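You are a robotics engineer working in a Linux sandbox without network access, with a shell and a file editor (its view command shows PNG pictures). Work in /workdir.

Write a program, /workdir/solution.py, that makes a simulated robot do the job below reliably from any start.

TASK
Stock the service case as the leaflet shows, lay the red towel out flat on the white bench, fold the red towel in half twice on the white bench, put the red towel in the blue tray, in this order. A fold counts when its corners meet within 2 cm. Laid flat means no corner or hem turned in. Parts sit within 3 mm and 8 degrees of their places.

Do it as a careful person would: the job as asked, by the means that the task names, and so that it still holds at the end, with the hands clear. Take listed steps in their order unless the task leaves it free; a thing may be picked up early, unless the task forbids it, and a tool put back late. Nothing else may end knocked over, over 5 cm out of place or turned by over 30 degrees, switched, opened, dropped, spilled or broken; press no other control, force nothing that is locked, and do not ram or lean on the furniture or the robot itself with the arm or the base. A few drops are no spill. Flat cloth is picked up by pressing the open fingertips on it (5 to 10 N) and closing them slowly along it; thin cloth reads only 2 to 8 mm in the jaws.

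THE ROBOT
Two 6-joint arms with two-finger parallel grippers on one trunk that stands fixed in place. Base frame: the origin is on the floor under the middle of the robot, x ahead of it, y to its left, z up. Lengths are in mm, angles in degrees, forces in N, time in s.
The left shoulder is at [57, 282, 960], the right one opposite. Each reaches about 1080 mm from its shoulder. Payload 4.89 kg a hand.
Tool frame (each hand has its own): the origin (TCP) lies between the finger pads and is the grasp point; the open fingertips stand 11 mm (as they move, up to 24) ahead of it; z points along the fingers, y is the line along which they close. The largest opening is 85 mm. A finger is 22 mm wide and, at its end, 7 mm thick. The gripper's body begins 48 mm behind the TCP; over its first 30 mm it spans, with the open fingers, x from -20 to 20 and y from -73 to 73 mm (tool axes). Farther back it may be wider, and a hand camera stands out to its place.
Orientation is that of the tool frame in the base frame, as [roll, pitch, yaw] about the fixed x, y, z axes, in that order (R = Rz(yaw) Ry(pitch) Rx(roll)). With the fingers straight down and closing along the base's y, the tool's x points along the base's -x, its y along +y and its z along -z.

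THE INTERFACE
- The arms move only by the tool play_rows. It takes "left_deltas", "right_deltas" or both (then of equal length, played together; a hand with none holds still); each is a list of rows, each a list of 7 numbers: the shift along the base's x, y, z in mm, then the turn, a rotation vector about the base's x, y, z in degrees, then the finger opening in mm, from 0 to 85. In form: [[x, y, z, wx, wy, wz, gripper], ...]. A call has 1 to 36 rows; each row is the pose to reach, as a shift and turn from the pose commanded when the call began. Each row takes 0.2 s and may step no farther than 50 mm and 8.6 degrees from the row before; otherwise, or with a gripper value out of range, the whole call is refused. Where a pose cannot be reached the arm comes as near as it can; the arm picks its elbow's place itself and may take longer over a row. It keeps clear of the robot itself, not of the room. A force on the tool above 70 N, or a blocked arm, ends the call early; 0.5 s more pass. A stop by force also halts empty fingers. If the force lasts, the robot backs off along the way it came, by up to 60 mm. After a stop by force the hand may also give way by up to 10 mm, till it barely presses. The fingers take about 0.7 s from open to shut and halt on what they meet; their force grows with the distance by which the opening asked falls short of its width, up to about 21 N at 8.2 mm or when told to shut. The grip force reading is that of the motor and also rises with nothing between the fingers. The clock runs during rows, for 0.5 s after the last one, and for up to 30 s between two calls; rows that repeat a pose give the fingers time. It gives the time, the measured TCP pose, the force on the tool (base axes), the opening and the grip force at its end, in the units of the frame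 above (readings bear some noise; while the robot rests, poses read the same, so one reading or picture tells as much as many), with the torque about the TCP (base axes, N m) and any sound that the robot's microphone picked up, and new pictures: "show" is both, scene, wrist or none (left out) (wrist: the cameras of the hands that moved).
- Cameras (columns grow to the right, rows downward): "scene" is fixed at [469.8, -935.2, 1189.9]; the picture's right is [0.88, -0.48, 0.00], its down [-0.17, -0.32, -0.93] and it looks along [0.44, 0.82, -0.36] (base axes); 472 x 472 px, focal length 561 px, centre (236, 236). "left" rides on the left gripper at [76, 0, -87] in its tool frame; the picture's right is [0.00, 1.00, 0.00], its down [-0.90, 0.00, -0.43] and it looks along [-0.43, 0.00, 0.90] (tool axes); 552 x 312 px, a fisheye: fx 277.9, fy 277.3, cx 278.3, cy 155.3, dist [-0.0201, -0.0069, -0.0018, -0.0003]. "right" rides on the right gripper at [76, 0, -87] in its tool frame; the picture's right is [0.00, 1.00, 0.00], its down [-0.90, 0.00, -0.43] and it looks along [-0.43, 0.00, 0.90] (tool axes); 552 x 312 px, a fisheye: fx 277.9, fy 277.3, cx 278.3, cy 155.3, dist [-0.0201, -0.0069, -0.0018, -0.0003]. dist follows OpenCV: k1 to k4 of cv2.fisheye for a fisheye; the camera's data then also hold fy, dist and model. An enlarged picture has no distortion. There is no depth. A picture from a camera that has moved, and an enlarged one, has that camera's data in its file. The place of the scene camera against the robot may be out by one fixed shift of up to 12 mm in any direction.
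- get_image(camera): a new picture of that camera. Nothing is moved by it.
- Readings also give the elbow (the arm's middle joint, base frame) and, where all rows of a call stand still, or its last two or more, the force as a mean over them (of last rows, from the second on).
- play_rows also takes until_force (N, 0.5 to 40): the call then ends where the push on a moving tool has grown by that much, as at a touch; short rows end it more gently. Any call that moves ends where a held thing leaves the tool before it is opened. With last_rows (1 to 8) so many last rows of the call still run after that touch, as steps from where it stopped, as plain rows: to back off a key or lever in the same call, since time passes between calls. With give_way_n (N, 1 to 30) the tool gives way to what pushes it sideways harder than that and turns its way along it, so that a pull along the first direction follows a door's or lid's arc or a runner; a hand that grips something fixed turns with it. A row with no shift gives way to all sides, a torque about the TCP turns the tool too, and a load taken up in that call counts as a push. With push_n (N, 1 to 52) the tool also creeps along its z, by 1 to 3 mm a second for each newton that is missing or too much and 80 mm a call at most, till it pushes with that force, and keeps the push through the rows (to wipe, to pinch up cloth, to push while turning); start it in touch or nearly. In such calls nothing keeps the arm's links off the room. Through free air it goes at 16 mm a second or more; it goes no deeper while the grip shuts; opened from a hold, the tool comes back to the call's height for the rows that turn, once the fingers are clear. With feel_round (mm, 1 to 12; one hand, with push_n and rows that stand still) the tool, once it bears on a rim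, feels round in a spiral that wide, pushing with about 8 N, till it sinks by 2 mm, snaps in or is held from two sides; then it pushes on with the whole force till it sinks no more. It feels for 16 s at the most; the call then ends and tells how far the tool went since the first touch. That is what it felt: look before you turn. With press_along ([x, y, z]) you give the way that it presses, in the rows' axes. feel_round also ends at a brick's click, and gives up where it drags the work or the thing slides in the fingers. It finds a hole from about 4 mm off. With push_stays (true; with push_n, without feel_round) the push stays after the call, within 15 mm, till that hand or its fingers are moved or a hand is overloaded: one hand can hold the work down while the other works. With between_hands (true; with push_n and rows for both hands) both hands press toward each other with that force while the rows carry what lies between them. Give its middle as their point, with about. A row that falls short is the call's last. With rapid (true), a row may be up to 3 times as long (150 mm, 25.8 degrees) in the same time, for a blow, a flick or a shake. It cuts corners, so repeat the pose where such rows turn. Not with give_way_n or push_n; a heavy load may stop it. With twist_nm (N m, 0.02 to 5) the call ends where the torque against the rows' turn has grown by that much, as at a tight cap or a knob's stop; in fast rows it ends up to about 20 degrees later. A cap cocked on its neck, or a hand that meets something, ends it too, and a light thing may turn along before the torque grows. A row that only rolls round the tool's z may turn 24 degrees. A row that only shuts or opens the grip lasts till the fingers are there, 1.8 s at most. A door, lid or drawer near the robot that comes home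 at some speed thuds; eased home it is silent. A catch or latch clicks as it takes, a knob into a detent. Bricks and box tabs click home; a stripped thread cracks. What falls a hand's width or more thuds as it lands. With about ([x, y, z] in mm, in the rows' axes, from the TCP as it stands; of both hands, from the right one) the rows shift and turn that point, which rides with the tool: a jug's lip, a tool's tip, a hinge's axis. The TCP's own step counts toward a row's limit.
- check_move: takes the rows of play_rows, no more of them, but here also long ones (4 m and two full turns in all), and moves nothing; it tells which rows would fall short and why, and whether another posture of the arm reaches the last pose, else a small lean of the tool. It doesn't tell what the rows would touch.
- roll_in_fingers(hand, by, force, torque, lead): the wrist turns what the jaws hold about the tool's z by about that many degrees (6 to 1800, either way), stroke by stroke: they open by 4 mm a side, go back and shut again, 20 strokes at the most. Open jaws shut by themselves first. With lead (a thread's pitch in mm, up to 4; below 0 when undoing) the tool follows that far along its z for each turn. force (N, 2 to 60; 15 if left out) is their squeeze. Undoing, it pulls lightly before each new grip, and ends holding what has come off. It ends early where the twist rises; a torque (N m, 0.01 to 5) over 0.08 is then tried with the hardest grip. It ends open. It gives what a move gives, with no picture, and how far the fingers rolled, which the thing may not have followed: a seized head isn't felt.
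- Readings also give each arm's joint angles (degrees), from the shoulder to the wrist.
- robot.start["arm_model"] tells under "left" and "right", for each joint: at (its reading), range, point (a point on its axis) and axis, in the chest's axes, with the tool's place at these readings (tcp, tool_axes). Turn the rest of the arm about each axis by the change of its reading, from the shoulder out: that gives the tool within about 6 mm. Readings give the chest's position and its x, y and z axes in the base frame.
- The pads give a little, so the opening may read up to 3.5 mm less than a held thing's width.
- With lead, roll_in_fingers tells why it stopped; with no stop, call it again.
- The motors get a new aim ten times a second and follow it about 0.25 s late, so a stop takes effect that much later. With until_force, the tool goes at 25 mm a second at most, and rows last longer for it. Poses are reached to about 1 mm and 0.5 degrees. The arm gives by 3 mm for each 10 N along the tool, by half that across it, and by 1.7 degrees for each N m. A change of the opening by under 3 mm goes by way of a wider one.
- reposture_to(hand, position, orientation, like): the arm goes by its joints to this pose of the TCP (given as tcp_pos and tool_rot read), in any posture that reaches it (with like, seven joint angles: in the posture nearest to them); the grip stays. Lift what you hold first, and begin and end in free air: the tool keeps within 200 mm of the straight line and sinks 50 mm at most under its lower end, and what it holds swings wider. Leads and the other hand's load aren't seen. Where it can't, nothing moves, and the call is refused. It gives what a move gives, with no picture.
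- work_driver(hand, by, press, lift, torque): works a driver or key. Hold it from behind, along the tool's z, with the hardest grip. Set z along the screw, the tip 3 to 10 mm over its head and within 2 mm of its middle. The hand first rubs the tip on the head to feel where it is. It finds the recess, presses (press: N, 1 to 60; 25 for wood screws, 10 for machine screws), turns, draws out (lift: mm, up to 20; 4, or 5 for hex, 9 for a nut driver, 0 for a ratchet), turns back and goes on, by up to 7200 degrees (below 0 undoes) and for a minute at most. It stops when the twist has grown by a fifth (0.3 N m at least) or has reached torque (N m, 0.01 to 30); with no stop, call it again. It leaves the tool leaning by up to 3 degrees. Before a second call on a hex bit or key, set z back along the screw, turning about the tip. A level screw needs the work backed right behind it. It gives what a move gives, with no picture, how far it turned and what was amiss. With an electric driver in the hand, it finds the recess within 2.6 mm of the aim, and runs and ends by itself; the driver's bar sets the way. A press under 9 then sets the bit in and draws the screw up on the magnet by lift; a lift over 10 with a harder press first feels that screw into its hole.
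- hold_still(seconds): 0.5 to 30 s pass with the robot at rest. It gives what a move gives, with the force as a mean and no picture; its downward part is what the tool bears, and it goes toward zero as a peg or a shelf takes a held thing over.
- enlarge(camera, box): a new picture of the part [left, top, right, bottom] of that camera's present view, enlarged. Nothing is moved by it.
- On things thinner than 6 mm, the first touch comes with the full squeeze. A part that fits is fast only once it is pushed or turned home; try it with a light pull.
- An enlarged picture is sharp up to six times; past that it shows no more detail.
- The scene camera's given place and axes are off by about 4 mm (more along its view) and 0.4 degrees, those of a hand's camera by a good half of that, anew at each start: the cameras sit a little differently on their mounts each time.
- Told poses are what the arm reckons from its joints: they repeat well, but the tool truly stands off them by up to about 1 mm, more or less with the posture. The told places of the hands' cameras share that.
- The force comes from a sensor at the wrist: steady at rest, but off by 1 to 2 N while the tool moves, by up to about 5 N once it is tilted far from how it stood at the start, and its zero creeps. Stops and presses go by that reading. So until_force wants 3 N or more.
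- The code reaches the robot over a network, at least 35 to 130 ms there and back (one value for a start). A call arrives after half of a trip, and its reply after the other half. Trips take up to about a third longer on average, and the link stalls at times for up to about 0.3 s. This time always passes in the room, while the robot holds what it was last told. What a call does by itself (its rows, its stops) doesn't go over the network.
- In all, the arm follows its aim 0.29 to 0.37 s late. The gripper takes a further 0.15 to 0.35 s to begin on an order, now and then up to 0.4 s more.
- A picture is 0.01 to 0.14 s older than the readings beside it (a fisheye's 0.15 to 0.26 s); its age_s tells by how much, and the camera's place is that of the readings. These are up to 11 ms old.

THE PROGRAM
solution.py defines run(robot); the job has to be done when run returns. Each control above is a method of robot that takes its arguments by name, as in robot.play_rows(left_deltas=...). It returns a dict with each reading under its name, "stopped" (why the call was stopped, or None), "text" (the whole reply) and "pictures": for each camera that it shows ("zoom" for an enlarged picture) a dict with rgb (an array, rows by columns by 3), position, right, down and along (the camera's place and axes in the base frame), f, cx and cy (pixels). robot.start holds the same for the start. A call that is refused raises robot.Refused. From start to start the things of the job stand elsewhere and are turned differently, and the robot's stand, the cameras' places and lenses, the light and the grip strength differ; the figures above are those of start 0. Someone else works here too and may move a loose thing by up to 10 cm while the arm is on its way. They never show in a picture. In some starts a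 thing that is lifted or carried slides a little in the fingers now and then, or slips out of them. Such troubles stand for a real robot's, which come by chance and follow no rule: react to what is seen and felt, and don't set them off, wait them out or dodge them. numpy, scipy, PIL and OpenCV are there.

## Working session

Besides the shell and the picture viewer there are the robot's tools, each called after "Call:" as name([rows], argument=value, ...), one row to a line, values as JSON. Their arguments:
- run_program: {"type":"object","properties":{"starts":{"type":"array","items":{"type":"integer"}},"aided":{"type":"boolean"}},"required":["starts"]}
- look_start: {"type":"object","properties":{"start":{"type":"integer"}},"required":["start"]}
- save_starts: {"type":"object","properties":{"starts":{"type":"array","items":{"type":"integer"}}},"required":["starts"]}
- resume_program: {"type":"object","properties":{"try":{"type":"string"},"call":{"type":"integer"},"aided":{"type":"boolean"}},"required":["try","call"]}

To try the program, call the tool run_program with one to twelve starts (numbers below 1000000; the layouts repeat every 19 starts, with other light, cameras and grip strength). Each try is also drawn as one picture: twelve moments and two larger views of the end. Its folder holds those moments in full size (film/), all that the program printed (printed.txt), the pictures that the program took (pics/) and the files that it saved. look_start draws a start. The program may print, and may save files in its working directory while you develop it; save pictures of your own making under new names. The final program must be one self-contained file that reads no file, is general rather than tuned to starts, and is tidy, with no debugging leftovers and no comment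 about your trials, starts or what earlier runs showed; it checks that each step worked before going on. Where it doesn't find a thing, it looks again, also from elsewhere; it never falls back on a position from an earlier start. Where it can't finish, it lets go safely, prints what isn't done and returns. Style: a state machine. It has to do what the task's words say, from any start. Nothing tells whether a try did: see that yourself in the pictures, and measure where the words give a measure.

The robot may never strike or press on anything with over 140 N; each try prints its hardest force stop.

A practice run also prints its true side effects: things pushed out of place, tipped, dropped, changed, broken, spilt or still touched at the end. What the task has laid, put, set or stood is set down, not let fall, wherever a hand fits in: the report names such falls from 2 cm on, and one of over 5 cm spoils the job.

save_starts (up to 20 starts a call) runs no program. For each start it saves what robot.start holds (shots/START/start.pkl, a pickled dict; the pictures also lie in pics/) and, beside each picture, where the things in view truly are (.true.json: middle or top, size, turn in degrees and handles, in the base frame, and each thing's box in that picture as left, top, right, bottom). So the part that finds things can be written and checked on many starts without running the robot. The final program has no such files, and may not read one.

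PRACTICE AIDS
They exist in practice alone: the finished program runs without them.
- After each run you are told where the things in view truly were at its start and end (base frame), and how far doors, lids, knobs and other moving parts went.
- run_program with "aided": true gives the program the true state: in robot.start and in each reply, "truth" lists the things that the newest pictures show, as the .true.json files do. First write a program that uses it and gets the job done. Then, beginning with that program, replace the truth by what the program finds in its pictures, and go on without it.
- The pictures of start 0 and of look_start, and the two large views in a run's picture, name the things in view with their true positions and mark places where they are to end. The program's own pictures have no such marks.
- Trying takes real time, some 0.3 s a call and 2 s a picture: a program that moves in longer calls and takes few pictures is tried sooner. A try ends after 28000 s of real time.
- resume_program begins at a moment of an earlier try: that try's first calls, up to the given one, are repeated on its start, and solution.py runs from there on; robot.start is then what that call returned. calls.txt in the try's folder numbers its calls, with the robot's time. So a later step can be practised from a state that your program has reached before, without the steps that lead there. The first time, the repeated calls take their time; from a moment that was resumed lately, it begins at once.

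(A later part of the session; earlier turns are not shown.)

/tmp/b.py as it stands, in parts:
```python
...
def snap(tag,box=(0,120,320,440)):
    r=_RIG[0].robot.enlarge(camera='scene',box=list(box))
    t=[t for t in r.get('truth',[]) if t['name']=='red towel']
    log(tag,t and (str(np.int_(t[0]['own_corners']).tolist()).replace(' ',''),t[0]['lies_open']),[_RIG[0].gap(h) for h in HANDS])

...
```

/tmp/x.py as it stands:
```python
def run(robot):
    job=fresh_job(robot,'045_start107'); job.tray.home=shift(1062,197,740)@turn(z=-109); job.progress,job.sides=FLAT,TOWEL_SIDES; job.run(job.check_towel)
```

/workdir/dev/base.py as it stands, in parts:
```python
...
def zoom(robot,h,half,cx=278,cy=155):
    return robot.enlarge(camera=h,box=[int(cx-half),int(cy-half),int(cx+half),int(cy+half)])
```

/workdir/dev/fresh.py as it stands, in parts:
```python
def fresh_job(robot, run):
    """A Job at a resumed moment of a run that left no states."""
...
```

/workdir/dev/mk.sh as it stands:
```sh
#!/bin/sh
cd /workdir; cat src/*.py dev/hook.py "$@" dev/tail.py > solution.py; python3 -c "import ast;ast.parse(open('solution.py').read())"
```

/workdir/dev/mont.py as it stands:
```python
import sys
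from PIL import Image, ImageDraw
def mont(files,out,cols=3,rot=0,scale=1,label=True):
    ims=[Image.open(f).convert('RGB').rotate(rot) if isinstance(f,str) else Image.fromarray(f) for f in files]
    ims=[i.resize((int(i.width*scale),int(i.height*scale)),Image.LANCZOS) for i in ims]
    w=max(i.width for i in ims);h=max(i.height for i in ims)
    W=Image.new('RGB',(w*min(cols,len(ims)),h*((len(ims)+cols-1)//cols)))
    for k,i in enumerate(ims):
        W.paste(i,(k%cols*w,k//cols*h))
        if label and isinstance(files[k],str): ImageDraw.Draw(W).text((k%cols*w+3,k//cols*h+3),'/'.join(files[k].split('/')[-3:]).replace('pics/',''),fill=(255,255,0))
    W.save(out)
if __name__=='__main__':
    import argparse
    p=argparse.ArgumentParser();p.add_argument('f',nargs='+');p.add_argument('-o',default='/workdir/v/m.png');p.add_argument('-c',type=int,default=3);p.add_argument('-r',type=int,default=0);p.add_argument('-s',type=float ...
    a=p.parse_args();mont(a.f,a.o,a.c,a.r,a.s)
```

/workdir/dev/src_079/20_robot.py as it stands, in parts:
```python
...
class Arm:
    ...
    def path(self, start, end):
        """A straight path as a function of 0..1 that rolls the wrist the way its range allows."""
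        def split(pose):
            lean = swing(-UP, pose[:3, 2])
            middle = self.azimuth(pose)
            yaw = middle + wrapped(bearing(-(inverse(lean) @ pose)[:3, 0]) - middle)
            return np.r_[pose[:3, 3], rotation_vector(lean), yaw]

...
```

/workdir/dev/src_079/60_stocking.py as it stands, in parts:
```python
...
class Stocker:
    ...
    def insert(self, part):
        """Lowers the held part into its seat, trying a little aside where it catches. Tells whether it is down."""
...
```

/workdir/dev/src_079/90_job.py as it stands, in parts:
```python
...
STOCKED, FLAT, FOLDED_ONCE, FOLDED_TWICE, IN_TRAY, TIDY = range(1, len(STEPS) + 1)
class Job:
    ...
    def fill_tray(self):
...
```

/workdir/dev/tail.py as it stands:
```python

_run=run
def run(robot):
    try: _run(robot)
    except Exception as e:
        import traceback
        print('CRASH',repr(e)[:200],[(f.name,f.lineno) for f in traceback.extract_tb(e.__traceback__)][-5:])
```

Call:
run_program(starts=[138,139,140,141,143,147,148,149,150,151,154,155])

```text
start 138: the program ran to its end; ended at 1731 s after 814 calls; force stops 0; side effects: none; picture: runs/079_start138/film.png
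truly, at the start (base frame, mm): service case middle [927.0, -224.0, 756.0], turned 4.0 degrees; belt carton middle [738.0, -247.0, 775.0], turned -77.0 degrees; rod oil bottle middle [764.0, -6.0, 778.0], turned -99.0 degrees; swab tube middle [741.0, -93.0, 781.0], turned -95.0 degrees; spare feed motor middle [729.0, 106.0, 769.0], turned 139.0 degrees; grease pot middle [930.0, -44.0, 758.0], turned 55.0 degrees; fuse carton middle [670.0, -86.0, 760.0], turned 8.0 degrees; flanged idler middle [654.0, -216.0, 749.0], turned 178.0 degrees; idler spring middle [818.0, -359.0, 761.0], turned 37.0 degrees; small tape roll middle [700.0, -362.0, 749.0], turned 107.0 degrees; red towel middle [752.0, 443.0, 758.0], its own corners [[726.0, 466.0, 741.0], [698.0, 340.0, 741.0], [761.0, 384.0, 756.0], [822.0, 563.0, 741.0]], 28% lying open; white bench top [945.0, 150.0, 740.0], turned -90.0 degrees; blue tray top [1109.0, 449.0, 744.0], turned -84.0 degrees; spring stand middle [655.0, -275.0, 749.0], turned 0.0 degrees
truly, at the end (base frame, mm): service case middle [926.0, -224.0, 756.0], turned 4.0 degrees; belt carton middle [859.0, -181.0, 780.0], turned 4.0 degrees; rod oil bottle middle [923.0, -177.0, 783.0], turned -116.0 degrees; swab tube middle [987.0, -172.0, 786.0], turned -92.0 degrees; spare feed motor middle [863.0, -228.0, 774.0], turned -174.0 degrees; grease pot middle [926.0, -224.0, 763.0], turned 4.0 degrees; fuse carton middle [990.0, -219.0, 765.0], turned 4.0 degrees; flanged idler middle [866.0, -275.0, 766.0], turned 113.0 degrees; idler spring middle [929.0, -270.0, 766.0], turned -1.0 degrees; small tape roll middle [993.0, -266.0, 766.0], turned 171.0 degrees; red towel middle [1096.0, 448.0, 748.0], its own corners [[1033.0, 358.0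, 745.0], [1037.0, 358.0, 754.0], [1039.0, 351.0, 750.0], [1034.0, 360.0, 752.0]], 27% lying open; white bench top [945.0, 150.0, 740.0], turned -90.0 degrees; blue tray top [1107.0, 449.0, 744.0], turned -83.0 degrees; spring stand middle [655.0, -275.0, 749.0], turned 0.0 degrees
The job is done.

start 139: the program ran to its end; ended at 985 s after 515 calls; force stops 0; side effects: none; picture: runs/079_start139/film.png
truly, at the start (base frame, mm): service case middle [967.0, -349.0, 756.0], turned 90.0 degrees; belt carton middle [715.0, -457.0, 775.0], turned -79.0 degrees; rod oil bottle middle [829.0, -471.0, 778.0], turned -118.0 degrees; swab tube middle [885.0, -149.0, 781.0], turned -75.0 degrees; spare feed motor middle [662.0, -487.0, 769.0], turned -104.0 degrees; grease pot middle [818.0, -370.0, 758.0], turned -28.0 degrees; fuse carton middle [904.0, -62.0, 760.0], turned 157.0 degrees; flanged idler middle [730.0, -62.0, 749.0], turned -160.0 degrees; idler spring middle [704.0, -318.0, 761.0], turned -51.0 degrees; small tape roll middle [648.0, -237.0, 749.0], turned -89.0 degrees; red towel middle [757.0, 378.0, 760.0], its own corners [[733.0, 397.0, 741.0], [716.0, 263.0, 745.0], [772.0, 313.0, 771.0], [815.0, 507.0, 741.0]], 25% lying open; white bench top [945.0, 50.0, 740.0], turned -90.0 degrees; blue tray top [1097.0, 399.0, 744.0], turned -119.0 degrees; spring stand middle [655.0, -375.0, 749.0], turned 0.0 degrees
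truly, at the end (base frame, mm): service case middle [967.0, -349.0, 756.0], turned 90.0 degrees; belt carton middle [921.0, -413.0, 780.0], turned -90.0 degrees; rod oil bottle middle [920.0, -349.0, 783.0], turned -130.0 degrees; swab tube middle [919.0, -285.0, 786.0], turned -87.0 degrees; spare feed motor middle [967.0, -413.0, 774.0], turned -97.0 degrees; grease pot middle [967.0, -349.0, 763.0], turned -90.0 degrees; fuse carton middle [966.0, -285.0, 765.0], turned 90.0 degrees; flanged idler middle [1014.0, -413.0, 766.0], turned 164.0 degrees; idler spring middle [1015.0, -349.0, 766.0], turned -43.0 degrees; small tape roll middle [1014.0, -285.0, 766.0], turned -77.0 degrees; red towel middle [1088.0, 404.0, 750.0], its own corners [[987.0, 357.0, 759.0], [992.0, 365.0, 755.0], [987.0, 365.0, 747.0], [990.0, 359.0, 766.0]], 27% lying open; white bench top [945.0, 50.0, 740.0], turned -90.0 degrees; blue tray top [1096.0, 398.0, 744.0], turned -118.0 degrees; spring stand middle [655.0, -375.0, 749.0], turned 0.0 degrees
take_first_tip: the pinch caught too little cloth
The job is done.

start 140: the program ran to its end; ended at 882 s after 479 calls; force stops 0; side effects: none; picture: runs/079_start140/film.png
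truly, at the start (base frame, mm): service case middle [930.0, -302.0, 756.0], turned -99.0 degrees; belt carton middle [731.0, -192.0, 775.0], turned 175.0 degrees; rod oil bottle middle [655.0, -300.0, 778.0], turned 163.0 degrees; swab tube middle [795.0, -215.0, 781.0], turned -74.0 degrees; spare feed motor middle [741.0, -379.0, 769.0], turned -127.0 degrees; grease pot middle [745.0, -135.0, 758.0], turned 97.0 degrees; fuse carton middle [746.0, -451.0, 760.0], turned -68.0 degrees; flanged idler middle [770.0, -509.0, 749.0], turned 178.0 degrees; idler spring middle [674.0, -376.0, 761.0], turned 69.0 degrees; small tape roll middle [888.0, -495.0, 749.0], turned -76.0 degrees; red towel middle [752.0, 257.0, 760.0], its own corners [[727.0, 271.0, 741.0], [724.0, 138.0, 741.0], [754.0, 185.0, 769.0], [822.0, 366.0, 741.0]], 25% lying open; white bench top [945.0, -50.0, 740.0], turned -90.0 degrees; blue tray top [1008.0, 332.0, 744.0], turned -112.0 degrees; spring stand middle [655.0, -475.0, 749.0], turned 0.0 degrees
truly, at the end (base frame, mm): service case middle [930.0, -302.0, 756.0], turned -99.0 degrees; belt carton middle [986.0, -246.0, 780.0], turned 81.0 degrees; rod oil bottle middle [975.0, -310.0, 783.0], turned -168.0 degrees; swab tube middle [966.0, -373.0, 786.0], turned -89.0 degrees; spare feed motor middle [940.0, -239.0, 774.0], turned -114.0 degrees; grease pot middle [929.0, -302.0, 763.0], turned 81.0 degrees; fuse carton middle [919.0, -365.0, 765.0], turned -99.0 degrees; flanged idler middle [894.0, -231.0, 766.0], turned -174.0 degrees; idler spring middle [883.0, -294.0, 766.0], turned 85.0 degrees; small tape roll middle [873.0, -358.0, 766.0], turned -79.0 degrees; red towel middle [999.0, 333.0, 749.0], its own corners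 [[909.0, 275.0, 747.0], [906.0, 278.0, 747.0], [898.0, 283.0, 745.0], [907.0, 276.0, 753.0]], 27% lying open; white bench top [945.0, -50.0, 740.0], turned -90.0 degrees; blue tray top [1008.0, 332.0, 744.0], turned -112.0 degrees; spring stand middle [655.0, -475.0, 749.0], turned 0.0 degrees
The job is done.

start 141: the program ran to its end; ended at 1642 s after 794 calls; force stops 0; side effects: none; picture: runs/079_start141/film.png
truly, at the start (base frame, mm): service case middle [956.0, -264.0, 756.0], turned 83.0 degrees; belt carton middle [857.0, -3.0, 775.0], turned -86.0 degrees; rod oil bottle middle [663.0, -467.0, 778.0], turned -65.0 degrees; swab tube middle [788.0, -216.0, 781.0], turned -106.0 degrees; spare feed motor middle [798.0, -31.0, 769.0], turned -167.0 degrees; grease pot middle [724.0, -243.0, 758.0], turned 128.0 degrees; fuse carton middle [978.0, -431.0, 760.0], turned 169.0 degrees; flanged idler middle [709.0, -399.0, 749.0], turned 109.0 degrees; idler spring middle [616.0, -469.0, 761.0], turned -134.0 degrees; small tape roll middle [664.0, -83.0, 749.0], turned -78.0 degrees; red towel middle [717.0, 402.0, 759.0], its own corners [[696.0, 431.0, 741.0], [645.0, 311.0, 741.0], [715.0, 321.0, 767.0], [818.0, 500.0, 741.0]], 28% lying open; white bench top [945.0, 50.0, 740.0], turned -90.0 degrees; blue tray top [994.0, 432.0, 744.0], turned -95.0 degrees; spring stand middle [655.0, -375.0, 749.0], turned 0.0 degrees
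truly, at the end (base frame, mm): service case middle [956.0, -264.0, 756.0], turned 83.0 degrees; belt carton middle [901.0, -322.0, 780.0], turned -97.0 degrees; rod oil bottle middle [909.0, -258.0, 783.0], turned -9.0 degrees; swab tube middle [916.0, -195.0, 786.0], turned -107.0 degrees; spare feed motor middle [948.0, -328.0, 774.0], turned 162.0 degrees; grease pot middle [955.0, -263.0, 763.0], turned 83.0 degrees; fuse carton middle [964.0, -201.0, 765.0], turned -97.0 degrees; flanged idler middle [994.0, -333.0, 766.0], turned 116.0 degrees; idler spring middle [1002.0, -269.0, 766.0], turned -101.0 degrees; small tape roll middle [1011.0, -206.0, 766.0], turned -85.0 degrees; red towel middle [983.0, 437.0, 748.0], its own corners [[908.0, 358.0, 746.0], [910.0, 354.0, 753.0], [909.0, 355.0, 755.0], [906.0, 359.0, 745.0]], 27% lying open; white bench top [945.0, 50.0, 740.0], turned -90.0 degrees; blue tray top [993.0, 434.0, 744.0], turned -95.0 degrees; spring stand middle [655.0, -375.0, 749.0], turned 0.0 degrees
The job is done.

start 143: the program ran to its end; ended at 1663 s after 808 calls; force stops 0; side effects: none; picture: runs/079_start143/film.png
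truly, at the start (base frame, mm): service case middle [878.0, -457.0, 756.0], turned -15.0 degrees; belt carton middle [663.0, -156.0, 775.0], turned -17.0 degrees; rod oil bottle middle [748.0, -247.0, 778.0], turned 64.0 degrees; swab tube middle [804.0, -201.0, 781.0], turned -86.0 degrees; spare feed motor middle [643.0, -261.0, 769.0], turned -118.0 degrees; grease pot middle [762.0, -144.0, 758.0], turned -87.0 degrees; fuse carton middle [934.0, -203.0, 760.0], turned 6.0 degrees; flanged idler middle [892.0, -121.0, 749.0], turned 37.0 degrees; idler spring middle [687.0, -416.0, 761.0], turned 125.0 degrees; small tape roll middle [672.0, -343.0, 749.0], turned -76.0 degrees; red towel middle [755.0, 332.0, 760.0], its own corners [[727.0, 345.0, 741.0], [709.0, 214.0, 741.0], [752.0, 252.0, 777.0], [826.0, 439.0, 741.0]], 30% lying open; white bench top [945.0, -50.0, 740.0], turned -90.0 degrees; blue tray top [1102.0, 252.0, 744.0], turned -58.0 degrees; spring stand middle [655.0, -475.0, 749.0], turned 0.0 degrees
truly, at the end (base frame, mm): service case middle [878.0, -457.0, 756.0], turned -15.0 degrees; belt carton middle [828.0, -395.0, 780.0], turned -15.0 degrees; rod oil bottle middle [889.0, -412.0, 783.0], turned 40.0 degrees; swab tube middle [951.0, -427.0, 786.0], turned -100.0 degrees; spare feed motor middle [816.0, -441.0, 774.0], turned -64.0 degrees; grease pot middle [878.0, -457.0, 763.0], turned 165.0 degrees; fuse carton middle [939.0, -473.0, 765.0], turned -15.0 degrees; flanged idler middle [804.0, -487.0, 766.0], turned -47.0 degrees; idler spring middle [866.0, -502.0, 766.0], turned 77.0 degrees; small tape roll middle [928.0, -519.0, 766.0], turned -138.0 degrees; red towel middle [1096.0, 254.0, 748.0], its own corners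 [[991.0, 286.0, 754.0], [994.0, 292.0, 758.0], [992.0, 289.0, 745.0], [990.0, 284.0, 745.0]], 27% lying open; white bench top [945.0, -50.0, 740.0], turned -90.0 degrees; blue tray top [1105.0, 254.0, 744.0], turned -58.0 degrees; spring stand middle [655.0, -475.0, 749.0], turned 0.0 degrees
The job is done.

start 147: the program ran to its end; ended at 1145 s after 655 calls; force stops 0; side effects: none; picture: runs/079_start147/film.png
truly, at the start (base frame, mm): service case middle [929.0, -284.0, 756.0], turned -91.0 degrees; belt carton middle [803.0, -151.0, 775.0], turned -15.0 degrees; rod oil bottle middle [789.0, -206.0, 778.0], turned 101.0 degrees; swab tube middle [737.0, -308.0, 781.0], turned -105.0 degrees; spare feed motor middle [702.0, -564.0, 769.0], turned 155.0 degrees; grease pot middle [875.0, -438.0, 758.0], turned -4.0 degrees; fuse carton middle [676.0, -395.0, 760.0], turned 117.0 degrees; flanged idler middle [676.0, -248.0, 749.0], turned -27.0 degrees; idler spring middle [782.0, -299.0, 761.0], turned -39.0 degrees; small tape roll middle [934.0, -508.0, 749.0], turned 74.0 degrees; red towel middle [739.0, 311.0, 759.0], its own corners [[713.0, 345.0, 741.0], [654.0, 223.0, 742.0], [705.0, 237.0, 770.0], [871.0, 393.0, 743.0]], 29% lying open; white bench top [945.0, -50.0, 740.0], turned -90.0 degrees; blue tray top [1068.0, 282.0, 744.0], turned -109.0 degrees; spring stand middle [655.0, -475.0, 749.0], turned 0.0 degrees
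truly, at the end (base frame, mm): service case middle [929.0, -284.0, 756.0], turned -91.0 degrees; belt carton middle [976.0, -221.0, 780.0], turned -90.0 degrees; rod oil bottle middle [976.0, -285.0, 783.0], turned 44.0 degrees; swab tube middle [976.0, -349.0, 786.0], turned -97.0 degrees; spare feed motor middle [931.0, -220.0, 774.0], turned -79.0 degrees; grease pot middle [929.0, -284.0, 763.0], turned 89.0 degrees; fuse carton middle [928.0, -348.0, 765.0], turned 89.0 degrees; flanged idler middle [882.0, -219.0, 766.0], turned -35.0 degrees; idler spring middle [882.0, -283.0, 766.0], turned -33.0 degrees; small tape roll middle [881.0, -348.0, 766.0], turned 67.0 degrees; red towel middle [1062.0, 284.0, 749.0], its own corners [[962.0, 232.0, 745.0], [973.0, 222.0, 753.0], [972.0, 219.0, 748.0], [974.0, 222.0, 747.0]], 27% lying open; white bench top [945.0, -50.0, 740.0], turned -90.0 degrees; blue tray top [1072.0, 282.0, 744.0], turned -109.0 degrees; spring stand middle [655.0, -475.0, 749.0], turned 0.0 degrees
take_part: the spare feed motor is not in the fingers
seat_part: stopped in row 10 (right hand): the held thing left the tool; the commanded pose is now the measured one
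The job is done.

start 148: the program ran to its end; ended at 902 s after 489 calls; force stops 0; side effects: none; picture: runs/079_start148/film.png
truly, at the start (base frame, mm): service case middle [936.0, -394.0, 756.0], turned -74.0 degrees; belt carton middle [713.0, -537.0, 775.0], turned -42.0 degrees; rod oil bottle middle [884.0, -598.0, 778.0], turned -21.0 degrees; swab tube middle [675.0, -182.0, 781.0], turned -125.0 degrees; spare feed motor middle [706.0, -409.0, 769.0], turned 94.0 degrees; grease pot middle [865.0, -114.0, 758.0], turned 122.0 degrees; fuse carton middle [774.0, -367.0, 760.0], turned 157.0 degrees; flanged idler middle [643.0, -251.0, 749.0], turned 111.0 degrees; idler spring middle [786.0, -463.0, 761.0], turned 88.0 degrees; small tape roll middle [782.0, -235.0, 749.0], turned 49.0 degrees; red towel middle [740.0, 305.0, 761.0], its own corners [[712.0, 347.0, 742.0], [677.0, 198.0, 742.0], [728.0, 224.0, 777.0], [815.0, 407.0, 741.0]], 29% lying open; white bench top [945.0, -50.0, 740.0], turned -90.0 degrees; blue tray top [1011.0, 193.0, 744.0], turned -83.0 degrees; spring stand middle [655.0, -475.0, 749.0], turned 0.0 degrees
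truly, at the end (base frame, mm): service case middle [936.0, -394.0, 756.0], turned -74.0 degrees; belt carton middle [964.0, -320.0, 780.0], turned -74.0 degrees; rod oil bottle middle [981.0, -381.0, 783.0], turned -14.0 degrees; swab tube middle [999.0, -442.0, 786.0], turned -147.0 degrees; spare feed motor middle [919.0, -333.0, 774.0], turned 110.0 degrees; grease pot middle [936.0, -395.0, 763.0], turned 106.0 degrees; fuse carton middle [954.0, -456.0, 765.0], turned 106.0 degrees; flanged idler middle [874.0, -345.0, 766.0], turned 94.0 degrees; idler spring middle [891.0, -407.0, 766.0], turned 92.0 degrees; small tape roll middle [909.0, -469.0, 766.0], turned 42.0 degrees; red towel middle [998.0, 189.0, 750.0], its own corners [[945.0, 97.0, 760.0], [947.0, 98.0, 758.0], [936.0, 98.0, 751.0], [944.0, 95.0, 763.0]], 27% lying open; white bench top [945.0, -50.0, 740.0], turned -90.0 degrees; blue tray top [1009.0, 192.0, 744.0], turned -83.0 degrees; spring stand middle [655.0, -475.0, 749.0], turned 0.0 degrees
The job is done.

start 149: the program ran to its end; ended at 921 s after 494 calls; force stops 0; side effects: none; picture: runs/079_start149/film.png
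truly, at the start (base frame, mm): service case middle [923.0, -286.0, 756.0], turned -83.0 degrees; belt carton middle [708.0, -219.0, 775.0], turned 175.0 degrees; rod oil bottle middle [791.0, -100.0, 778.0], turned -31.0 degrees; swab tube middle [786.0, -208.0, 781.0], turned -82.0 degrees; spare feed motor middle [716.0, -395.0, 769.0], turned 15.0 degrees; grease pot middle [626.0, -232.0, 758.0], turned -100.0 degrees; fuse carton middle [689.0, -34.0, 760.0], turned 87.0 degrees; flanged idler middle [745.0, -332.0, 749.0], turned -168.0 degrees; idler spring middle [679.0, -319.0, 761.0], turned 150.0 degrees; small tape roll middle [676.0, -469.0, 749.0], turned -177.0 degrees; red towel middle [728.0, 368.0, 759.0], its own corners [[705.0, 397.0, 741.0], [667.0, 264.0, 741.0], [725.0, 264.0, 766.0], [825.0, 468.0, 741.0]], 29% lying open; white bench top [945.0, 50.0, 740.0], turned -90.0 degrees; blue tray top [1088.0, 272.0, 744.0], turned -67.0 degrees; spring stand middle [655.0, -375.0, 749.0], turned 0.0 degrees
truly, at the end (base frame, mm): service case middle [923.0, -286.0, 756.0], turned -83.0 degrees; belt carton middle [961.0, -217.0, 780.0], turned 97.0 degrees; rod oil bottle middle [970.0, -281.0, 783.0], turned -69.0 degrees; swab tube middle [977.0, -344.0, 786.0], turned -96.0 degrees; spare feed motor middle [916.0, -223.0, 774.0], turned 28.0 degrees; grease pot middle [923.0, -287.0, 763.0], turned -83.0 degrees; fuse carton middle [931.0, -350.0, 765.0], turned 97.0 degrees; flanged idler middle [869.0, -229.0, 766.0], turned -156.0 degrees; idler spring middle [876.0, -292.0, 766.0], turned 142.0 degrees; small tape roll middle [884.0, -356.0, 766.0], turned -167.0 degrees; red towel middle [1079.0, 271.0, 748.0], its own corners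 [[983.0, 318.0, 747.0], [980.0, 321.0, 745.0], [983.0, 323.0, 756.0], [981.0, 320.0, 748.0]], 27% lying open; white bench top [945.0, 50.0, 740.0], turned -90.0 degrees; blue tray top [1087.0, 270.0, 744.0], turned -67.0 degrees; spring stand middle [655.0, -375.0, 749.0], turned 0.0 degrees
The job is done.

start 150: the program ran to its end; ended at 859 s after 488 calls; force stops 0; side effects: none; picture: runs/079_start150/film.png
truly, at the start (base frame, mm): service case middle [955.0, -374.0, 756.0], turned -101.0 degrees; belt carton middle [786.0, -503.0, 775.0], turned -17.0 degrees; rod oil bottle middle [762.0, -413.0, 778.0], turned -63.0 degrees; swab tube middle [793.0, -68.0, 781.0], turned -91.0 degrees; spare feed motor middle [669.0, -207.0, 769.0], turned 44.0 degrees; grease pot middle [793.0, -266.0, 758.0], turned 50.0 degrees; fuse carton middle [693.0, -465.0, 760.0], turned 85.0 degrees; flanged idler middle [643.0, -20.0, 749.0], turned -179.0 degrees; idler spring middle [723.0, -325.0, 761.0], turned -132.0 degrees; small tape roll middle [882.0, -148.0, 749.0], turned -46.0 degrees; red towel middle [723.0, 400.0, 761.0], its own corners [[694.0, 444.0, 741.0], [657.0, 298.0, 741.0], [725.0, 301.0, 761.0], [804.0, 511.0, 741.0]], 27% lying open; white bench top [945.0, 50.0, 740.0], turned -90.0 degrees; blue tray top [1040.0, 411.0, 744.0], turned -105.0 degrees; spring stand middle [655.0, -375.0, 749.0], turned 0.0 degrees
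truly, at the end (base frame, mm): service case middle [955.0, -374.0, 756.0], turned -101.0 degrees; belt carton middle [1013.0, -320.0, 780.0], turned 79.0 degrees; rod oil bottle middle [1001.0, -383.0, 783.0], turned -90.0 degrees; swab tube middle [989.0, -446.0, 786.0], turned -114.0 degrees; spare feed motor middle [968.0, -312.0, 774.0], turned 42.0 degrees; grease pot middle [956.0, -375.0, 763.0], turned 79.0 degrees; fuse carton middle [943.0, -437.0, 765.0], turned 78.0 degrees; flanged idler middle [921.0, -303.0, 766.0], turned 154.0 degrees; idler spring middle [909.0, -365.0, 766.0], turned -141.0 degrees; small tape roll middle [897.0, -428.0, 766.0], turned -74.0 degrees; red towel middle [1035.0, 419.0, 748.0], its own corners [[991.0, 518.0, 747.0], [991.0, 522.0, 745.0], [995.0, 523.0, 751.0], [989.0, 520.0, 748.0]], 27% lying open; white bench top [945.0, 50.0, 740.0], turned -90.0 degrees; blue tray top [1040.0, 414.0, 744.0], turned -105.0 degrees; spring stand middle [655.0, -375.0, 749.0], turned 0.0 degrees
The job is done.

start 151: the program ran to its end; ended at 998 s after 533 calls; force stops 0; side effects: none; picture: runs/079_start151/film.png
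truly, at the start (base frame, mm): service case middle [896.0, -84.0, 756.0], turned 91.0 degrees; belt carton middle [864.0, -272.0, 775.0], turned -15.0 degrees; rod oil bottle middle [962.0, -305.0, 778.0], turned -171.0 degrees; swab tube middle [769.0, -190.0, 781.0], turned -91.0 degrees; spare feed motor middle [775.0, -353.0, 769.0], turned 47.0 degrees; grease pot middle [771.0, -136.0, 758.0], turned -134.0 degrees; fuse carton middle [763.0, -261.0, 760.0], turned -62.0 degrees; flanged idler middle [652.0, -115.0, 749.0], turned 36.0 degrees; idler spring middle [670.0, -16.0, 761.0], turned 138.0 degrees; small tape roll middle [691.0, -220.0, 749.0], turned -59.0 degrees; red towel middle [749.0, 323.0, 762.0], its own corners [[725.0, 361.0, 741.0], [669.0, 236.0, 741.0], [712.0, 235.0, 773.0], [846.0, 418.0, 741.0]], 27% lying open; white bench top [945.0, 50.0, 740.0], turned -90.0 degrees; blue tray top [1003.0, 287.0, 744.0], turned -76.0 degrees; spring stand middle [655.0, -375.0, 749.0], turned 0.0 degrees
truly, at the end (base frame, mm): service case middle [896.0, -84.0, 756.0], turned 91.0 degrees; belt carton middle [849.0, -150.0, 780.0], turned 91.0 degrees; rod oil bottle middle [848.0, -85.0, 783.0], turned -140.0 degrees; swab tube middle [847.0, -21.0, 786.0], turned -123.0 degrees; spare feed motor middle [897.0, -148.0, 774.0], turned 71.0 degrees; grease pot middle [896.0, -84.0, 763.0], turned -89.0 degrees; fuse carton middle [895.0, -20.0, 765.0], turned -89.0 degrees; flanged idler middle [944.0, -147.0, 766.0], turned 23.0 degrees; idler spring middle [942.0, -83.0, 766.0], turned 136.0 degrees; small tape roll middle [942.0, -19.0, 766.0], turned -46.0 degrees; red towel middle [993.0, 285.0, 749.0], its own corners [[950.0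, 181.0, 748.0], [954.0, 185.0, 747.0], [943.0, 185.0, 745.0], [949.0, 184.0, 755.0]], 26% lying open; white bench top [945.0, 50.0, 740.0], turned -90.0 degrees; blue tray top [1002.0, 287.0, 744.0], turned -76.0 degrees; spring stand middle [655.0, -375.0, 749.0], turned 0.0 degrees
The job is done.

start 154: the program ran to its end; ended at 938 s after 522 calls; force stops 0; side effects: none; picture: runs/079_start154/film.png
truly, at the start (base frame, mm): service case middle [938.0, -344.0, 756.0], turned -61.0 degrees; belt carton middle [722.0, -295.0, 775.0], turned -151.0 degrees; rod oil bottle middle [694.0, -157.0, 778.0], turned 46.0 degrees; swab tube middle [752.0, -240.0, 781.0], turned -96.0 degrees; spare feed motor middle [642.0, -364.0, 769.0], turned 174.0 degrees; grease pot middle [786.0, -523.0, 758.0], turned 148.0 degrees; fuse carton middle [645.0, -311.0, 760.0], turned -91.0 degrees; flanged idler middle [692.0, -407.0, 749.0], turned 58.0 degrees; idler spring middle [771.0, -437.0, 761.0], turned -177.0 degrees; small tape roll middle [674.0, -537.0, 749.0], turned 51.0 degrees; red towel middle [735.0, 224.0, 761.0], its own corners [[712.0, 249.0, 742.0], [665.0, 132.0, 741.0], [698.0, 138.0, 771.0], [831.0, 353.0, 743.0]], 27% lying open; white bench top [945.0, -50.0, 740.0], turned -90.0 degrees; blue tray top [995.0, 208.0, 744.0], turned -73.0 degrees; spring stand middle [655.0, -475.0, 749.0], turned 0.0 degrees
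truly, at the end (base frame, mm): service case middle [938.0, -344.0, 756.0], turned -61.0 degrees; belt carton middle [947.0, -265.0, 780.0], turned 119.0 degrees; rod oil bottle middle [978.0, -320.0, 783.0], turned 36.0 degrees; swab tube middle [1009.0, -376.0, 786.0], turned -148.0 degrees; spare feed motor middle [907.0, -288.0, 774.0], turned -162.0 degrees; grease pot middle [937.0, -344.0, 763.0], turned 120.0 degrees; fuse carton middle [970.0, -400.0, 765.0], turned -61.0 degrees; flanged idler middle [865.0, -310.0, 766.0], turned 71.0 degrees; idler spring middle [897.0, -367.0, 766.0], turned -166.0 degrees; small tape roll middle [928.0, -423.0, 766.0], turned 85.0 degrees; red towel middle [991.0, 206.0, 749.0], its own corners [[956.0, 102.0, 747.0], [954.0, 106.0, 747.0], [934.0, 109.0, 745.0], [954.0, 104.0, 749.0]], 27% lying open; white bench top [945.0, -50.0, 740.0], turned -90.0 degrees; blue tray top [999.0, 208.0, 744.0], turned -73.0 degrees; spring stand middle [655.0, -475.0, 749.0], turned 0.0 degrees
survey: not found: idler spring
The job is done.

start 155: the program ran to its end; ended at 814 s after 460 calls; force stops 0; side effects: none; picture: runs/079_start155/film.png
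truly, at the start (base frame, mm): service case middle [913.0, -366.0, 756.0], turned -88.0 degrees; belt carton middle [662.0, -255.0, 775.0], turned -160.0 degrees; rod oil bottle middle [759.0, -505.0, 778.0], turned -152.0 degrees; swab tube middle [774.0, -167.0, 781.0], turned -131.0 degrees; spare feed motor middle [687.0, -145.0, 769.0], turned 1.0 degrees; grease pot middle [765.0, -386.0, 758.0], turned -159.0 degrees; fuse carton middle [858.0, -544.0, 760.0], turned -18.0 degrees; flanged idler middle [640.0, -134.0, 749.0], turned 87.0 degrees; idler spring middle [771.0, -453.0, 761.0], turned -4.0 degrees; small tape roll middle [689.0, -341.0, 749.0], turned -131.0 degrees; red towel middle [745.0, 343.0, 759.0], its own corners [[707.0, 375.0, 741.0], [697.0, 231.0, 741.0], [747.0, 250.0, 771.0], [821.0, 461.0, 741.0]], 30% lying open; white bench top [945.0, -50.0, 740.0], turned -90.0 degrees; blue tray top [1066.0, 171.0, 744.0], turned -103.0 degrees; spring stand middle [655.0, -475.0, 749.0], turned 0.0 degrees
truly, at the end (base frame, mm): service case middle [913.0, -366.0, 756.0], turned -88.0 degrees; belt carton middle [958.0, -300.0, 780.0], turned -89.0 degrees; rod oil bottle middle [960.0, -365.0, 783.0], turned -159.0 degrees; swab tube middle [962.0, -428.0, 786.0], turned -157.0 degrees; spare feed motor middle [912.0, -301.0, 774.0], turned -6.0 degrees; grease pot middle [914.0, -366.0, 763.0], turned -89.0 degrees; fuse carton middle [915.0, -430.0, 765.0], turned -89.0 degrees; flanged idler middle [865.0, -303.0, 766.0], turned 70.0 degrees; idler spring middle [866.0, -367.0, 766.0], turned 17.0 degrees; small tape roll middle [868.0, -431.0, 766.0], turned -138.0 degrees; red towel middle [1057.0, 175.0, 749.0], its own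 corners [[1020.0, 269.0, 747.0], [999.0, 273.0, 748.0], [1009.0, 273.0, 749.0], [1005.0, 268.0, 747.0]], 26% lying open; white bench top [945.0, -50.0, 740.0], turned -90.0 degrees; blue tray top [1068.0, 169.0, 744.0], turned -103.0 degrees; spring stand middle [655.0, -475.0, 749.0], turned 0.0 degrees
The job is done.
```

```bash
cd /workdir && tail -48 runs/079_start154/calls.txt | tr '\n' ';'; echo; for s in 154 155 147 139; do ls runs/079_start$s/pics | grep zoom.png | sort -n | tail -22 | cut -d_ -f1 | tr '\n' ' '; echo; done; python3 - <<'E'
import glob,json,sys
sys.path.insert(0,'dev')
from mont import mont
from PIL import Image
import numpy as np
ims=[]
for s in (154,155,147,139):
    Z=sorted(glob.glob('runs/079_start%d/pics/*zoom.png'%s),key=lambda f:int(f.split('/')[-1].split('_')[0]))
    for f in (Z[-11],Z[-5],Z[-3],Z[-1]):
        im=np.array(Image.open(f).convert('RGB').rotate(180)).astype(int)
        m=(im[...,0]>1.7*im[...,1])&(im[...,0]>90)
        from scipy import ndimage
        L,n=ndimage.label(m); k=np.bincount(L.ravel())[1:].argmax()+1; y,x=np.nonzero(L==k)
        r=max(np.ptp(x),np.ptp(y))*.62; cx,cy=(x.min()+x.max())/2,(y.min()+y.max())/2
        ims.append(np.array(Image.fromarray(np.uint8(255*(im/255)**.75)).crop((cx-r,cy-r*.85,cx+r,cy+r*.85)).resize((330,280),Image.LANCZOS)))
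mont(ims,'v/m.png',4)
E
```

```text
475 812.8 s enlarge;476 812.9 s enlarge;477 815.9 s play_rows;478 821.2 s play_rows;479 823.3 s play_rows;480 831.1 s play_rows;481 835.8 s play_rows;482 836.9 s play_rows;483 839.0 s play_rows;484 842.3 s play_rows;485 842.4 s enlarge;486 842.5 s enlarge;487 845.6 s play_rows;488 849.8 s play_rows;489 849.8 s enlarge;490 853.6 s play_rows;491 855.7 s play_rows;492 857.6 s play_rows;493 863.2 s play_rows;494 864.9 s play_rows;495 866.2 s play_rows;496 868.5 s play_rows;497 868.6 s enlarge;498 873.0 s play_rows;499 873.0 s enlarge;500 873.1 s enlarge;501 878.5 s play_rows;502 880.9 s play_rows;503 883.8 s play_rows;504 890.5 s play_rows;505 896.3 s play_rows;506 898.0 s play_rows;507 899.9 s play_rows;508 905.6 s play_rows;509 911.0 s play_rows;510 911.0 s enlarge;511 913.0 s play_rows;512 913.0 s enlarge;513 917.0 s play_rows;514 919.1 s play_rows;515 921.1 s play_rows;516 926.0 s play_rows;517 927.9 s play_rows;518 929.2 s play_rows;519 932.0 s play_rows;520 932.0 s enlarge;521 934.4 s play_rows;522 937.9 s play_rows;
481 486 487 496 497 506 507 509 510 512 513 518 519 529 530 533 541 543 544 555 557 565 
422 427 428 437 438 447 448 450 451 453 454 459 460 469 470 473 481 483 484 495 497 506 
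621 626 627 635 636 645 646 648 649 651 652 657 658 668 669 672 680 682 683 694 696 704 
480 485 486 494 495 504 505 507 508 510 511 516 517 527 528 531 540 542 543 554 556 564 
```

View /workdir/v/m.png

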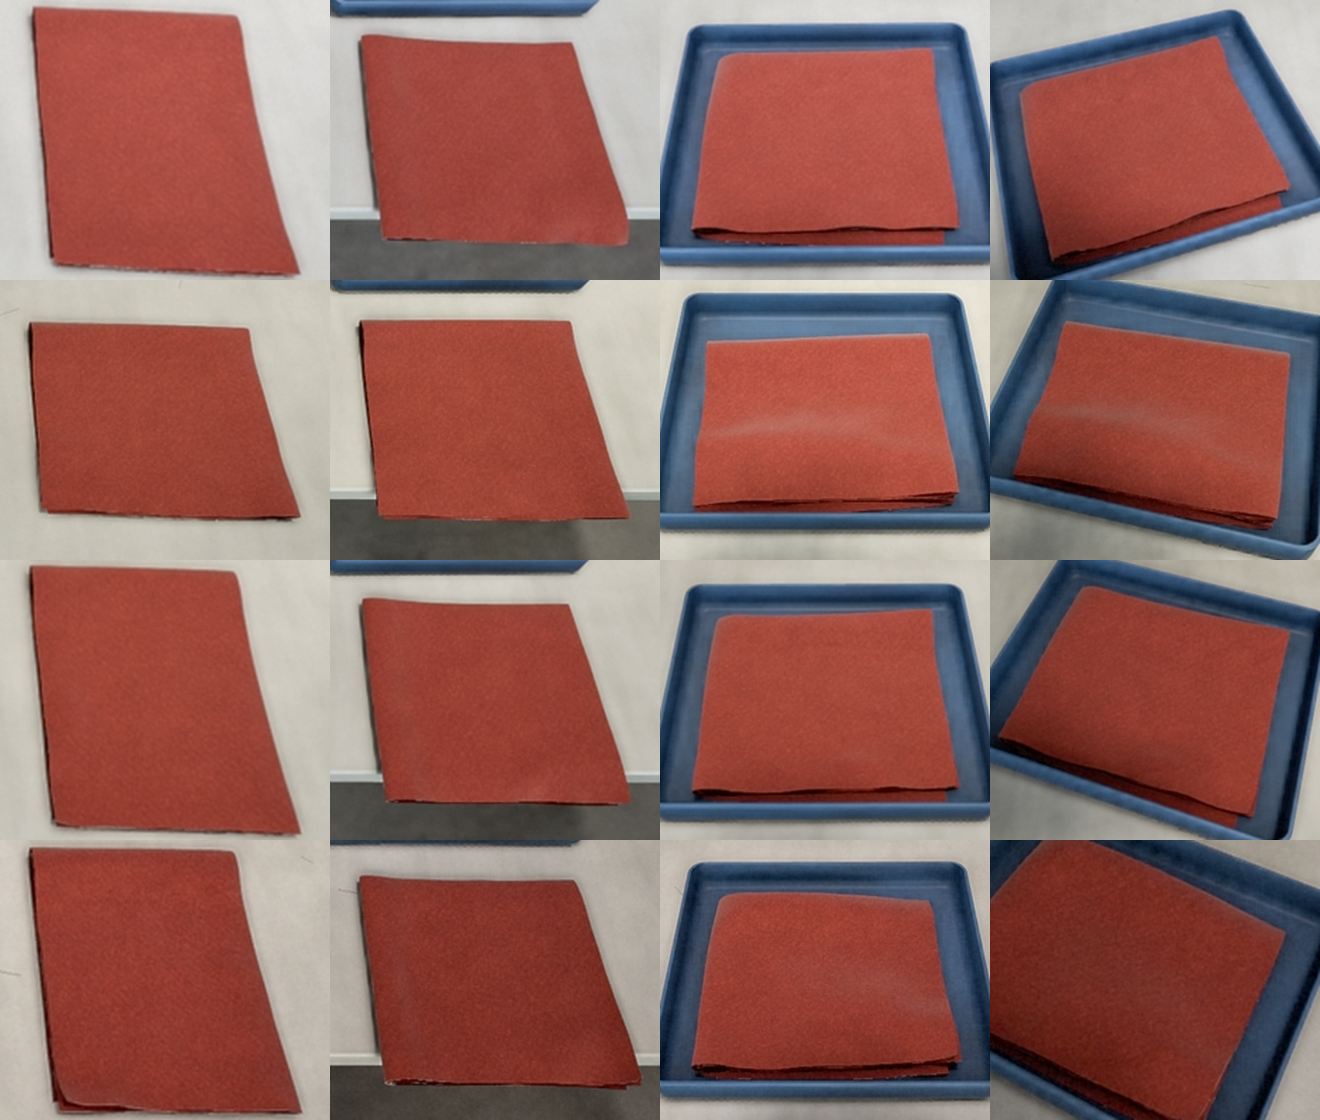

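```bash
cd /workdir && grep -n "^def run" runs/070_start135/solution.py; awk '/^def resume_job/{f=1} f' runs/070_start135/solution.py | tail -32; sed -n 352,460p runs/079_start155/calls.txt | sed 's/ s play_rows/p/; s/ s enlarge/E/' | tr '\n' ';'; cat dev/fresh.py dev/resume.py | head -50
```

```text
1:def run(robot):
352 558.7p;353 560.7p;354 565.8p;355 565.9E;356 565.9E;357 570.0p;358 572.1p;359 576.0p;360 577.2p;361 578.1p;362 581.3p;363 581.4E;364 581.4E;365 586.9p;366 589.2p;367 592.2p;368 600.1p;369 601.9p;370 609.2p;371 613.8p;372 613.8E;373 613.9E;374 615.9p;375 615.9E;376 616.0E;377 617.4p;378 617.4E;379 617.5E;380 618.7p;381 620.5p;382 622.4p;383 627.6p;384 627.6E;385 627.7E;386 633.1p;387 635.3p;388 643.1p;389 646.0p;390 647.1p;391 649.5p;392 652.9p;393 652.9E;394 653.0E;395 658.4p;396 660.8p;397 663.7p;398 671.7p;399 672.6p;400 679.4p;401 683.3p;402 683.4E;403 683.4E;404 685.4p;405 685.5E;406 685.6E;407 687.0p;408 687.0E;409 687.1E;410 688.3p;411 690.0p;412 692.0p;413 697.1p;414 697.2E;415 697.3E;416 700.5p;417 704.8p;418 707.0p;419 711.9p;420 713.1p;421 714.0p;422 717.4p;423 717.5E;424 717.6E;425 720.8p;426 725.1p;427 725.2E;428 729.0p;429 731.1p;430 732.9p;431 737.8p;432 739.4p;433 740.7p;434 743.3p;435 743.3E;436 747.8p;437 747.8E;438 747.9E;439 753.3p;440 755.7p;441 758.6p;442 765.6p;443 771.5p;444 773.2p;445 775.2p;446 780.9p;447 786.3p;448 786.3E;449 788.3p;450 788.3E;451 792.1p;452 794.3p;453 796.0p;454 801.2p;455 803.3p;456 804.7p;457 807.2p;458 807.3E;459 809.9p;460 813.6p;def fresh_job(robot, run):
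    """A Job at a resumed moment of a run that left no states."""
    import os
    start=_pk.load(open('/workdir/shots/%s/start.pkl'%run.split('start')[1],'rb')); now=dict(robot.start)
    robot.start.update(start); job=Job(robot); rig=job.rig; rig.reading=now; sc=job.scene
    f='/workdir/runs/%s/fresh.pkl'%run
    if os.path.exists(f):
        a,b=_pk.load(open(f,'rb')); sc.__dict__.update(a); rig.mount_error=b
    else:
        views=sc.sweep(); sc.measure_bench(views); sc.find_case(views); sc.find_tray(views); sc.find_towel(views)
        sc.lane=max(placed(sc.case,CASE.points)[:,1].max()+205,30)
        _pk.dump(({k:getattr(sc,k) for k in 'bench case tray edge towel lane'.split()},rig.mount_error),open('fresh.pkl','wb'))
    for p in sc.parts: p.seated,p.pose=True,sc.case@shift(*p.seat)
    job.progress=STOCKED
    return job
def corner_state(job,tag=''):
    o=job.folder.look(); C=np.array(_T['red towel']['own_corners'])
    C=np.array([C[length(C[:,:2]-c).argmin()] for c in o.corners])
    print(tag,'blunt',np.array([o.tip(i,(38,120)).blunt for i in o.corner_indices]),'z',C[:,2]-741,'true sides',length(np.roll(C,-1,0)-C),_T['red towel']['lies_open'])
    return o
def closeup(job,hand,point):
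    rig=job.rig; rig.travel({hand:tool_pose((point[0]-40,point[1],860),0,10)},860,85.); rig.look_at(hand,np.append(point,745),35)

_MODEL={'left': {'at': [0.96, 18.25, 0.0, 91.82, 110.01, 90.0, 1.01], 'range': [[-170.0, 170.0], [-95.0, 112.0], [0.0, 0.0], [2.0, 164.0], [-66.0, 273.0], [-170.0, 170.0], [-175.0, 175.0]], 'point': [[60.0, 420.0, 0.0], [57.7, 282.0, 0.0], [57.7, 282.0, 0.0], [192.9, 410.8, 403.6], [561.1, 404.6, 269.2], [559.0, 277.6, 269.2], [658.9, 276.0, 169.1]], 'axis': [[0.0, 0.0, -1.0], [0.0167, 0.9999, 0.0], [0.0, 0.0, 0.0], [0.0167, 0.9999, 0.0], [-0.0167, -0.9999, 0.0], [0.9999, -0.0167, -0.001], [0.001, -0.0001, 1.0]], 'slides': [False, False, False, False, False, False, False], 'tcp': [658.7, 276.0, 27.0], 'tool_axes': [[-1.0, -0.0009, 0.001], [-0.0009, 1.0, 0.0001], [-0.001, 0.0001, -1.0]]}, 'right': {'at': [9.05, 20.06, 0.0, 79.81, 99.88, 89.98, 9.02], 'range': [[-170.0, 170.0], [-95.0, 112.0], [0.0, 0.0], [2.0, 164.0], [-66.0, 273.0], [-170.0, 170.0], [-175.0, 175.0]], 'point': [[60.0, -420.0, 0.0], [38.3, -283.7, 0.0], [38.3, -283.7, 0.0], [202.9, -390.2, 399.2], [584.3, -329.4, 332.1], [564.3, -204.0, 332.1], [663.1, -188.2, 232.1]], 'axis': [[0.0, 0.0, 1.0], [-0.1573, 0.9876, 0.0], [0.0, 0.0, 0.0], [-0.1573, 0.9876, 0.0], [0.1573, -0.9876, 0.0], [-0.9876, -0.1573, -0.0003], [0.0002, 0.0004, -1.0]], 'slides': [False, False, False, False, False, False, False], 'tcp': [663.1, -188.2, 90.0], 'tool_axes': [[-1.0, -0.0006, -0.0002], [-0.0006, 1.0, 0.0004], [0.0002, 0.0004, -1.0]]}}
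_init=Rig.__init__
def _resumed(self,robot):
    st=robot.start
    if len(st.get('pictures',{}))<3 or 'arm_model' not in st:
        st.update(robot.play_rows(left_deltas=[[0,0,0,0,0,0,85]],right_deltas=[[0,0,0,0,0,0,85]],show='both')); st['arm_model']=_MODEL
    _init(self,robot)
Rig.__init__=_resumed
```

Call:
save_starts(starts=[155])

```text
shots/155: start.pkl, pics/000_scene.true.json, pics/000_right.true.json, pics/000_left.true.json
```

```bash
cd /workdir && cat dev/fresh.py > /tmp/x.py && cat >> /tmp/x.py <<'E'

def run(robot):
    job=fresh_job(robot,'079_start155'); snap('before'); job.progress=FOLDED_TWICE
    job.fill_tray()
    print(''.join(l.split(' ',2)[2][:120] for l in open('log.txt') if "'[[" in l or 'layers' in l or 'tray' in l))
E
dev/mk.sh /tmp/x.py
```

```text
(no output)
```

Call:
resume_program(try="079_start155", call=438, aided=true)

```text
start 155: the program ran to its end; ended at 828 s after 62 calls; force stops 0; side effects: none; picture: runs/081_start155/film.png
truly, at the start (base frame, mm): service case middle [913.0, -366.0, 756.0], turned -88.0 degrees; belt carton middle [662.0, -255.0, 775.0], turned -160.0 degrees; rod oil bottle middle [759.0, -505.0, 778.0], turned -152.0 degrees; swab tube middle [774.0, -167.0, 781.0], turned -131.0 degrees; spare feed motor middle [687.0, -145.0, 769.0], turned 1.0 degrees; grease pot middle [765.0, -386.0, 758.0], turned -159.0 degrees; fuse carton middle [858.0, -544.0, 760.0], turned -18.0 degrees; flanged idler middle [640.0, -134.0, 749.0], turned 87.0 degrees; idler spring middle [771.0, -453.0, 761.0], turned -4.0 degrees; small tape roll middle [689.0, -341.0, 749.0], turned -131.0 degrees; red towel middle [745.0, 343.0, 759.0], its own corners [[707.0, 375.0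, 741.0], [697.0, 231.0, 741.0], [747.0, 250.0, 771.0], [821.0, 461.0, 741.0]], 30% lying open; white bench top [945.0, -50.0, 740.0], turned -90.0 degrees; blue tray top [1066.0, 171.0, 744.0], turned -103.0 degrees; spring stand middle [655.0, -475.0, 749.0], turned 0.0 degrees
truly, at the end (base frame, mm): service case middle [913.0, -366.0, 756.0], turned -88.0 degrees; belt carton middle [958.0, -300.0, 780.0], turned -89.0 degrees; rod oil bottle middle [960.0, -365.0, 783.0], turned -159.0 degrees; swab tube middle [962.0, -428.0, 786.0], turned -157.0 degrees; spare feed motor middle [912.0, -301.0, 774.0], turned -6.0 degrees; grease pot middle [914.0, -366.0, 763.0], turned -89.0 degrees; fuse carton middle [915.0, -430.0, 765.0], turned -89.0 degrees; flanged idler middle [865.0, -303.0, 766.0], turned 70.0 degrees; idler spring middle [866.0, -367.0, 766.0], turned 17.0 degrees; small tape roll middle [868.0, -431.0, 766.0], turned -138.0 degrees; red towel middle [850.0, 34.0, 748.0], its own corners [[783.0, 116.0, 753.0], [775.0, 118.0, 745.0], [784.0, 119.0, 762.0], [780.0, 114.0, 752.0]], 26% lying open; white bench top [945.0, -50.0, 740.0], turned -90.0 degrees; blue tray top [857.0, 30.0, 744.0], turned -90.0 degrees; blue tray middle [857.0, 30.0, 755.0], turned -90.0 degrees; spring stand middle [655.0, -475.0, 749.0], turned 0.0 degrees
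tray 0.68 (array([858.8,  31. ]), -89)
before ('[[591,123,742],[590,125,739],[583,126,745],[582,121,740]]', 0.26) [84.7, 85.0]
layers [5.2, 4.9]
over ('[[924,118,937],[923,119,938],[924,120,946],[922,116,948]]', 0.06) [4.5, 4.5]
down ('[[799,118,767],[798,120,767],[793,121,775],[792,116,775]]', 0.24) [4.5, 4.5]
in tray ('[[783,116,753],[775,118,745],[784,119,762],[780,114,752]]', 0.26) [18.5, 18.5]
tray 0.61 (array([857.2,  30.4]), -89)
in tray [-93.8 -81.8] [89.8 69.9] 26124.0
```

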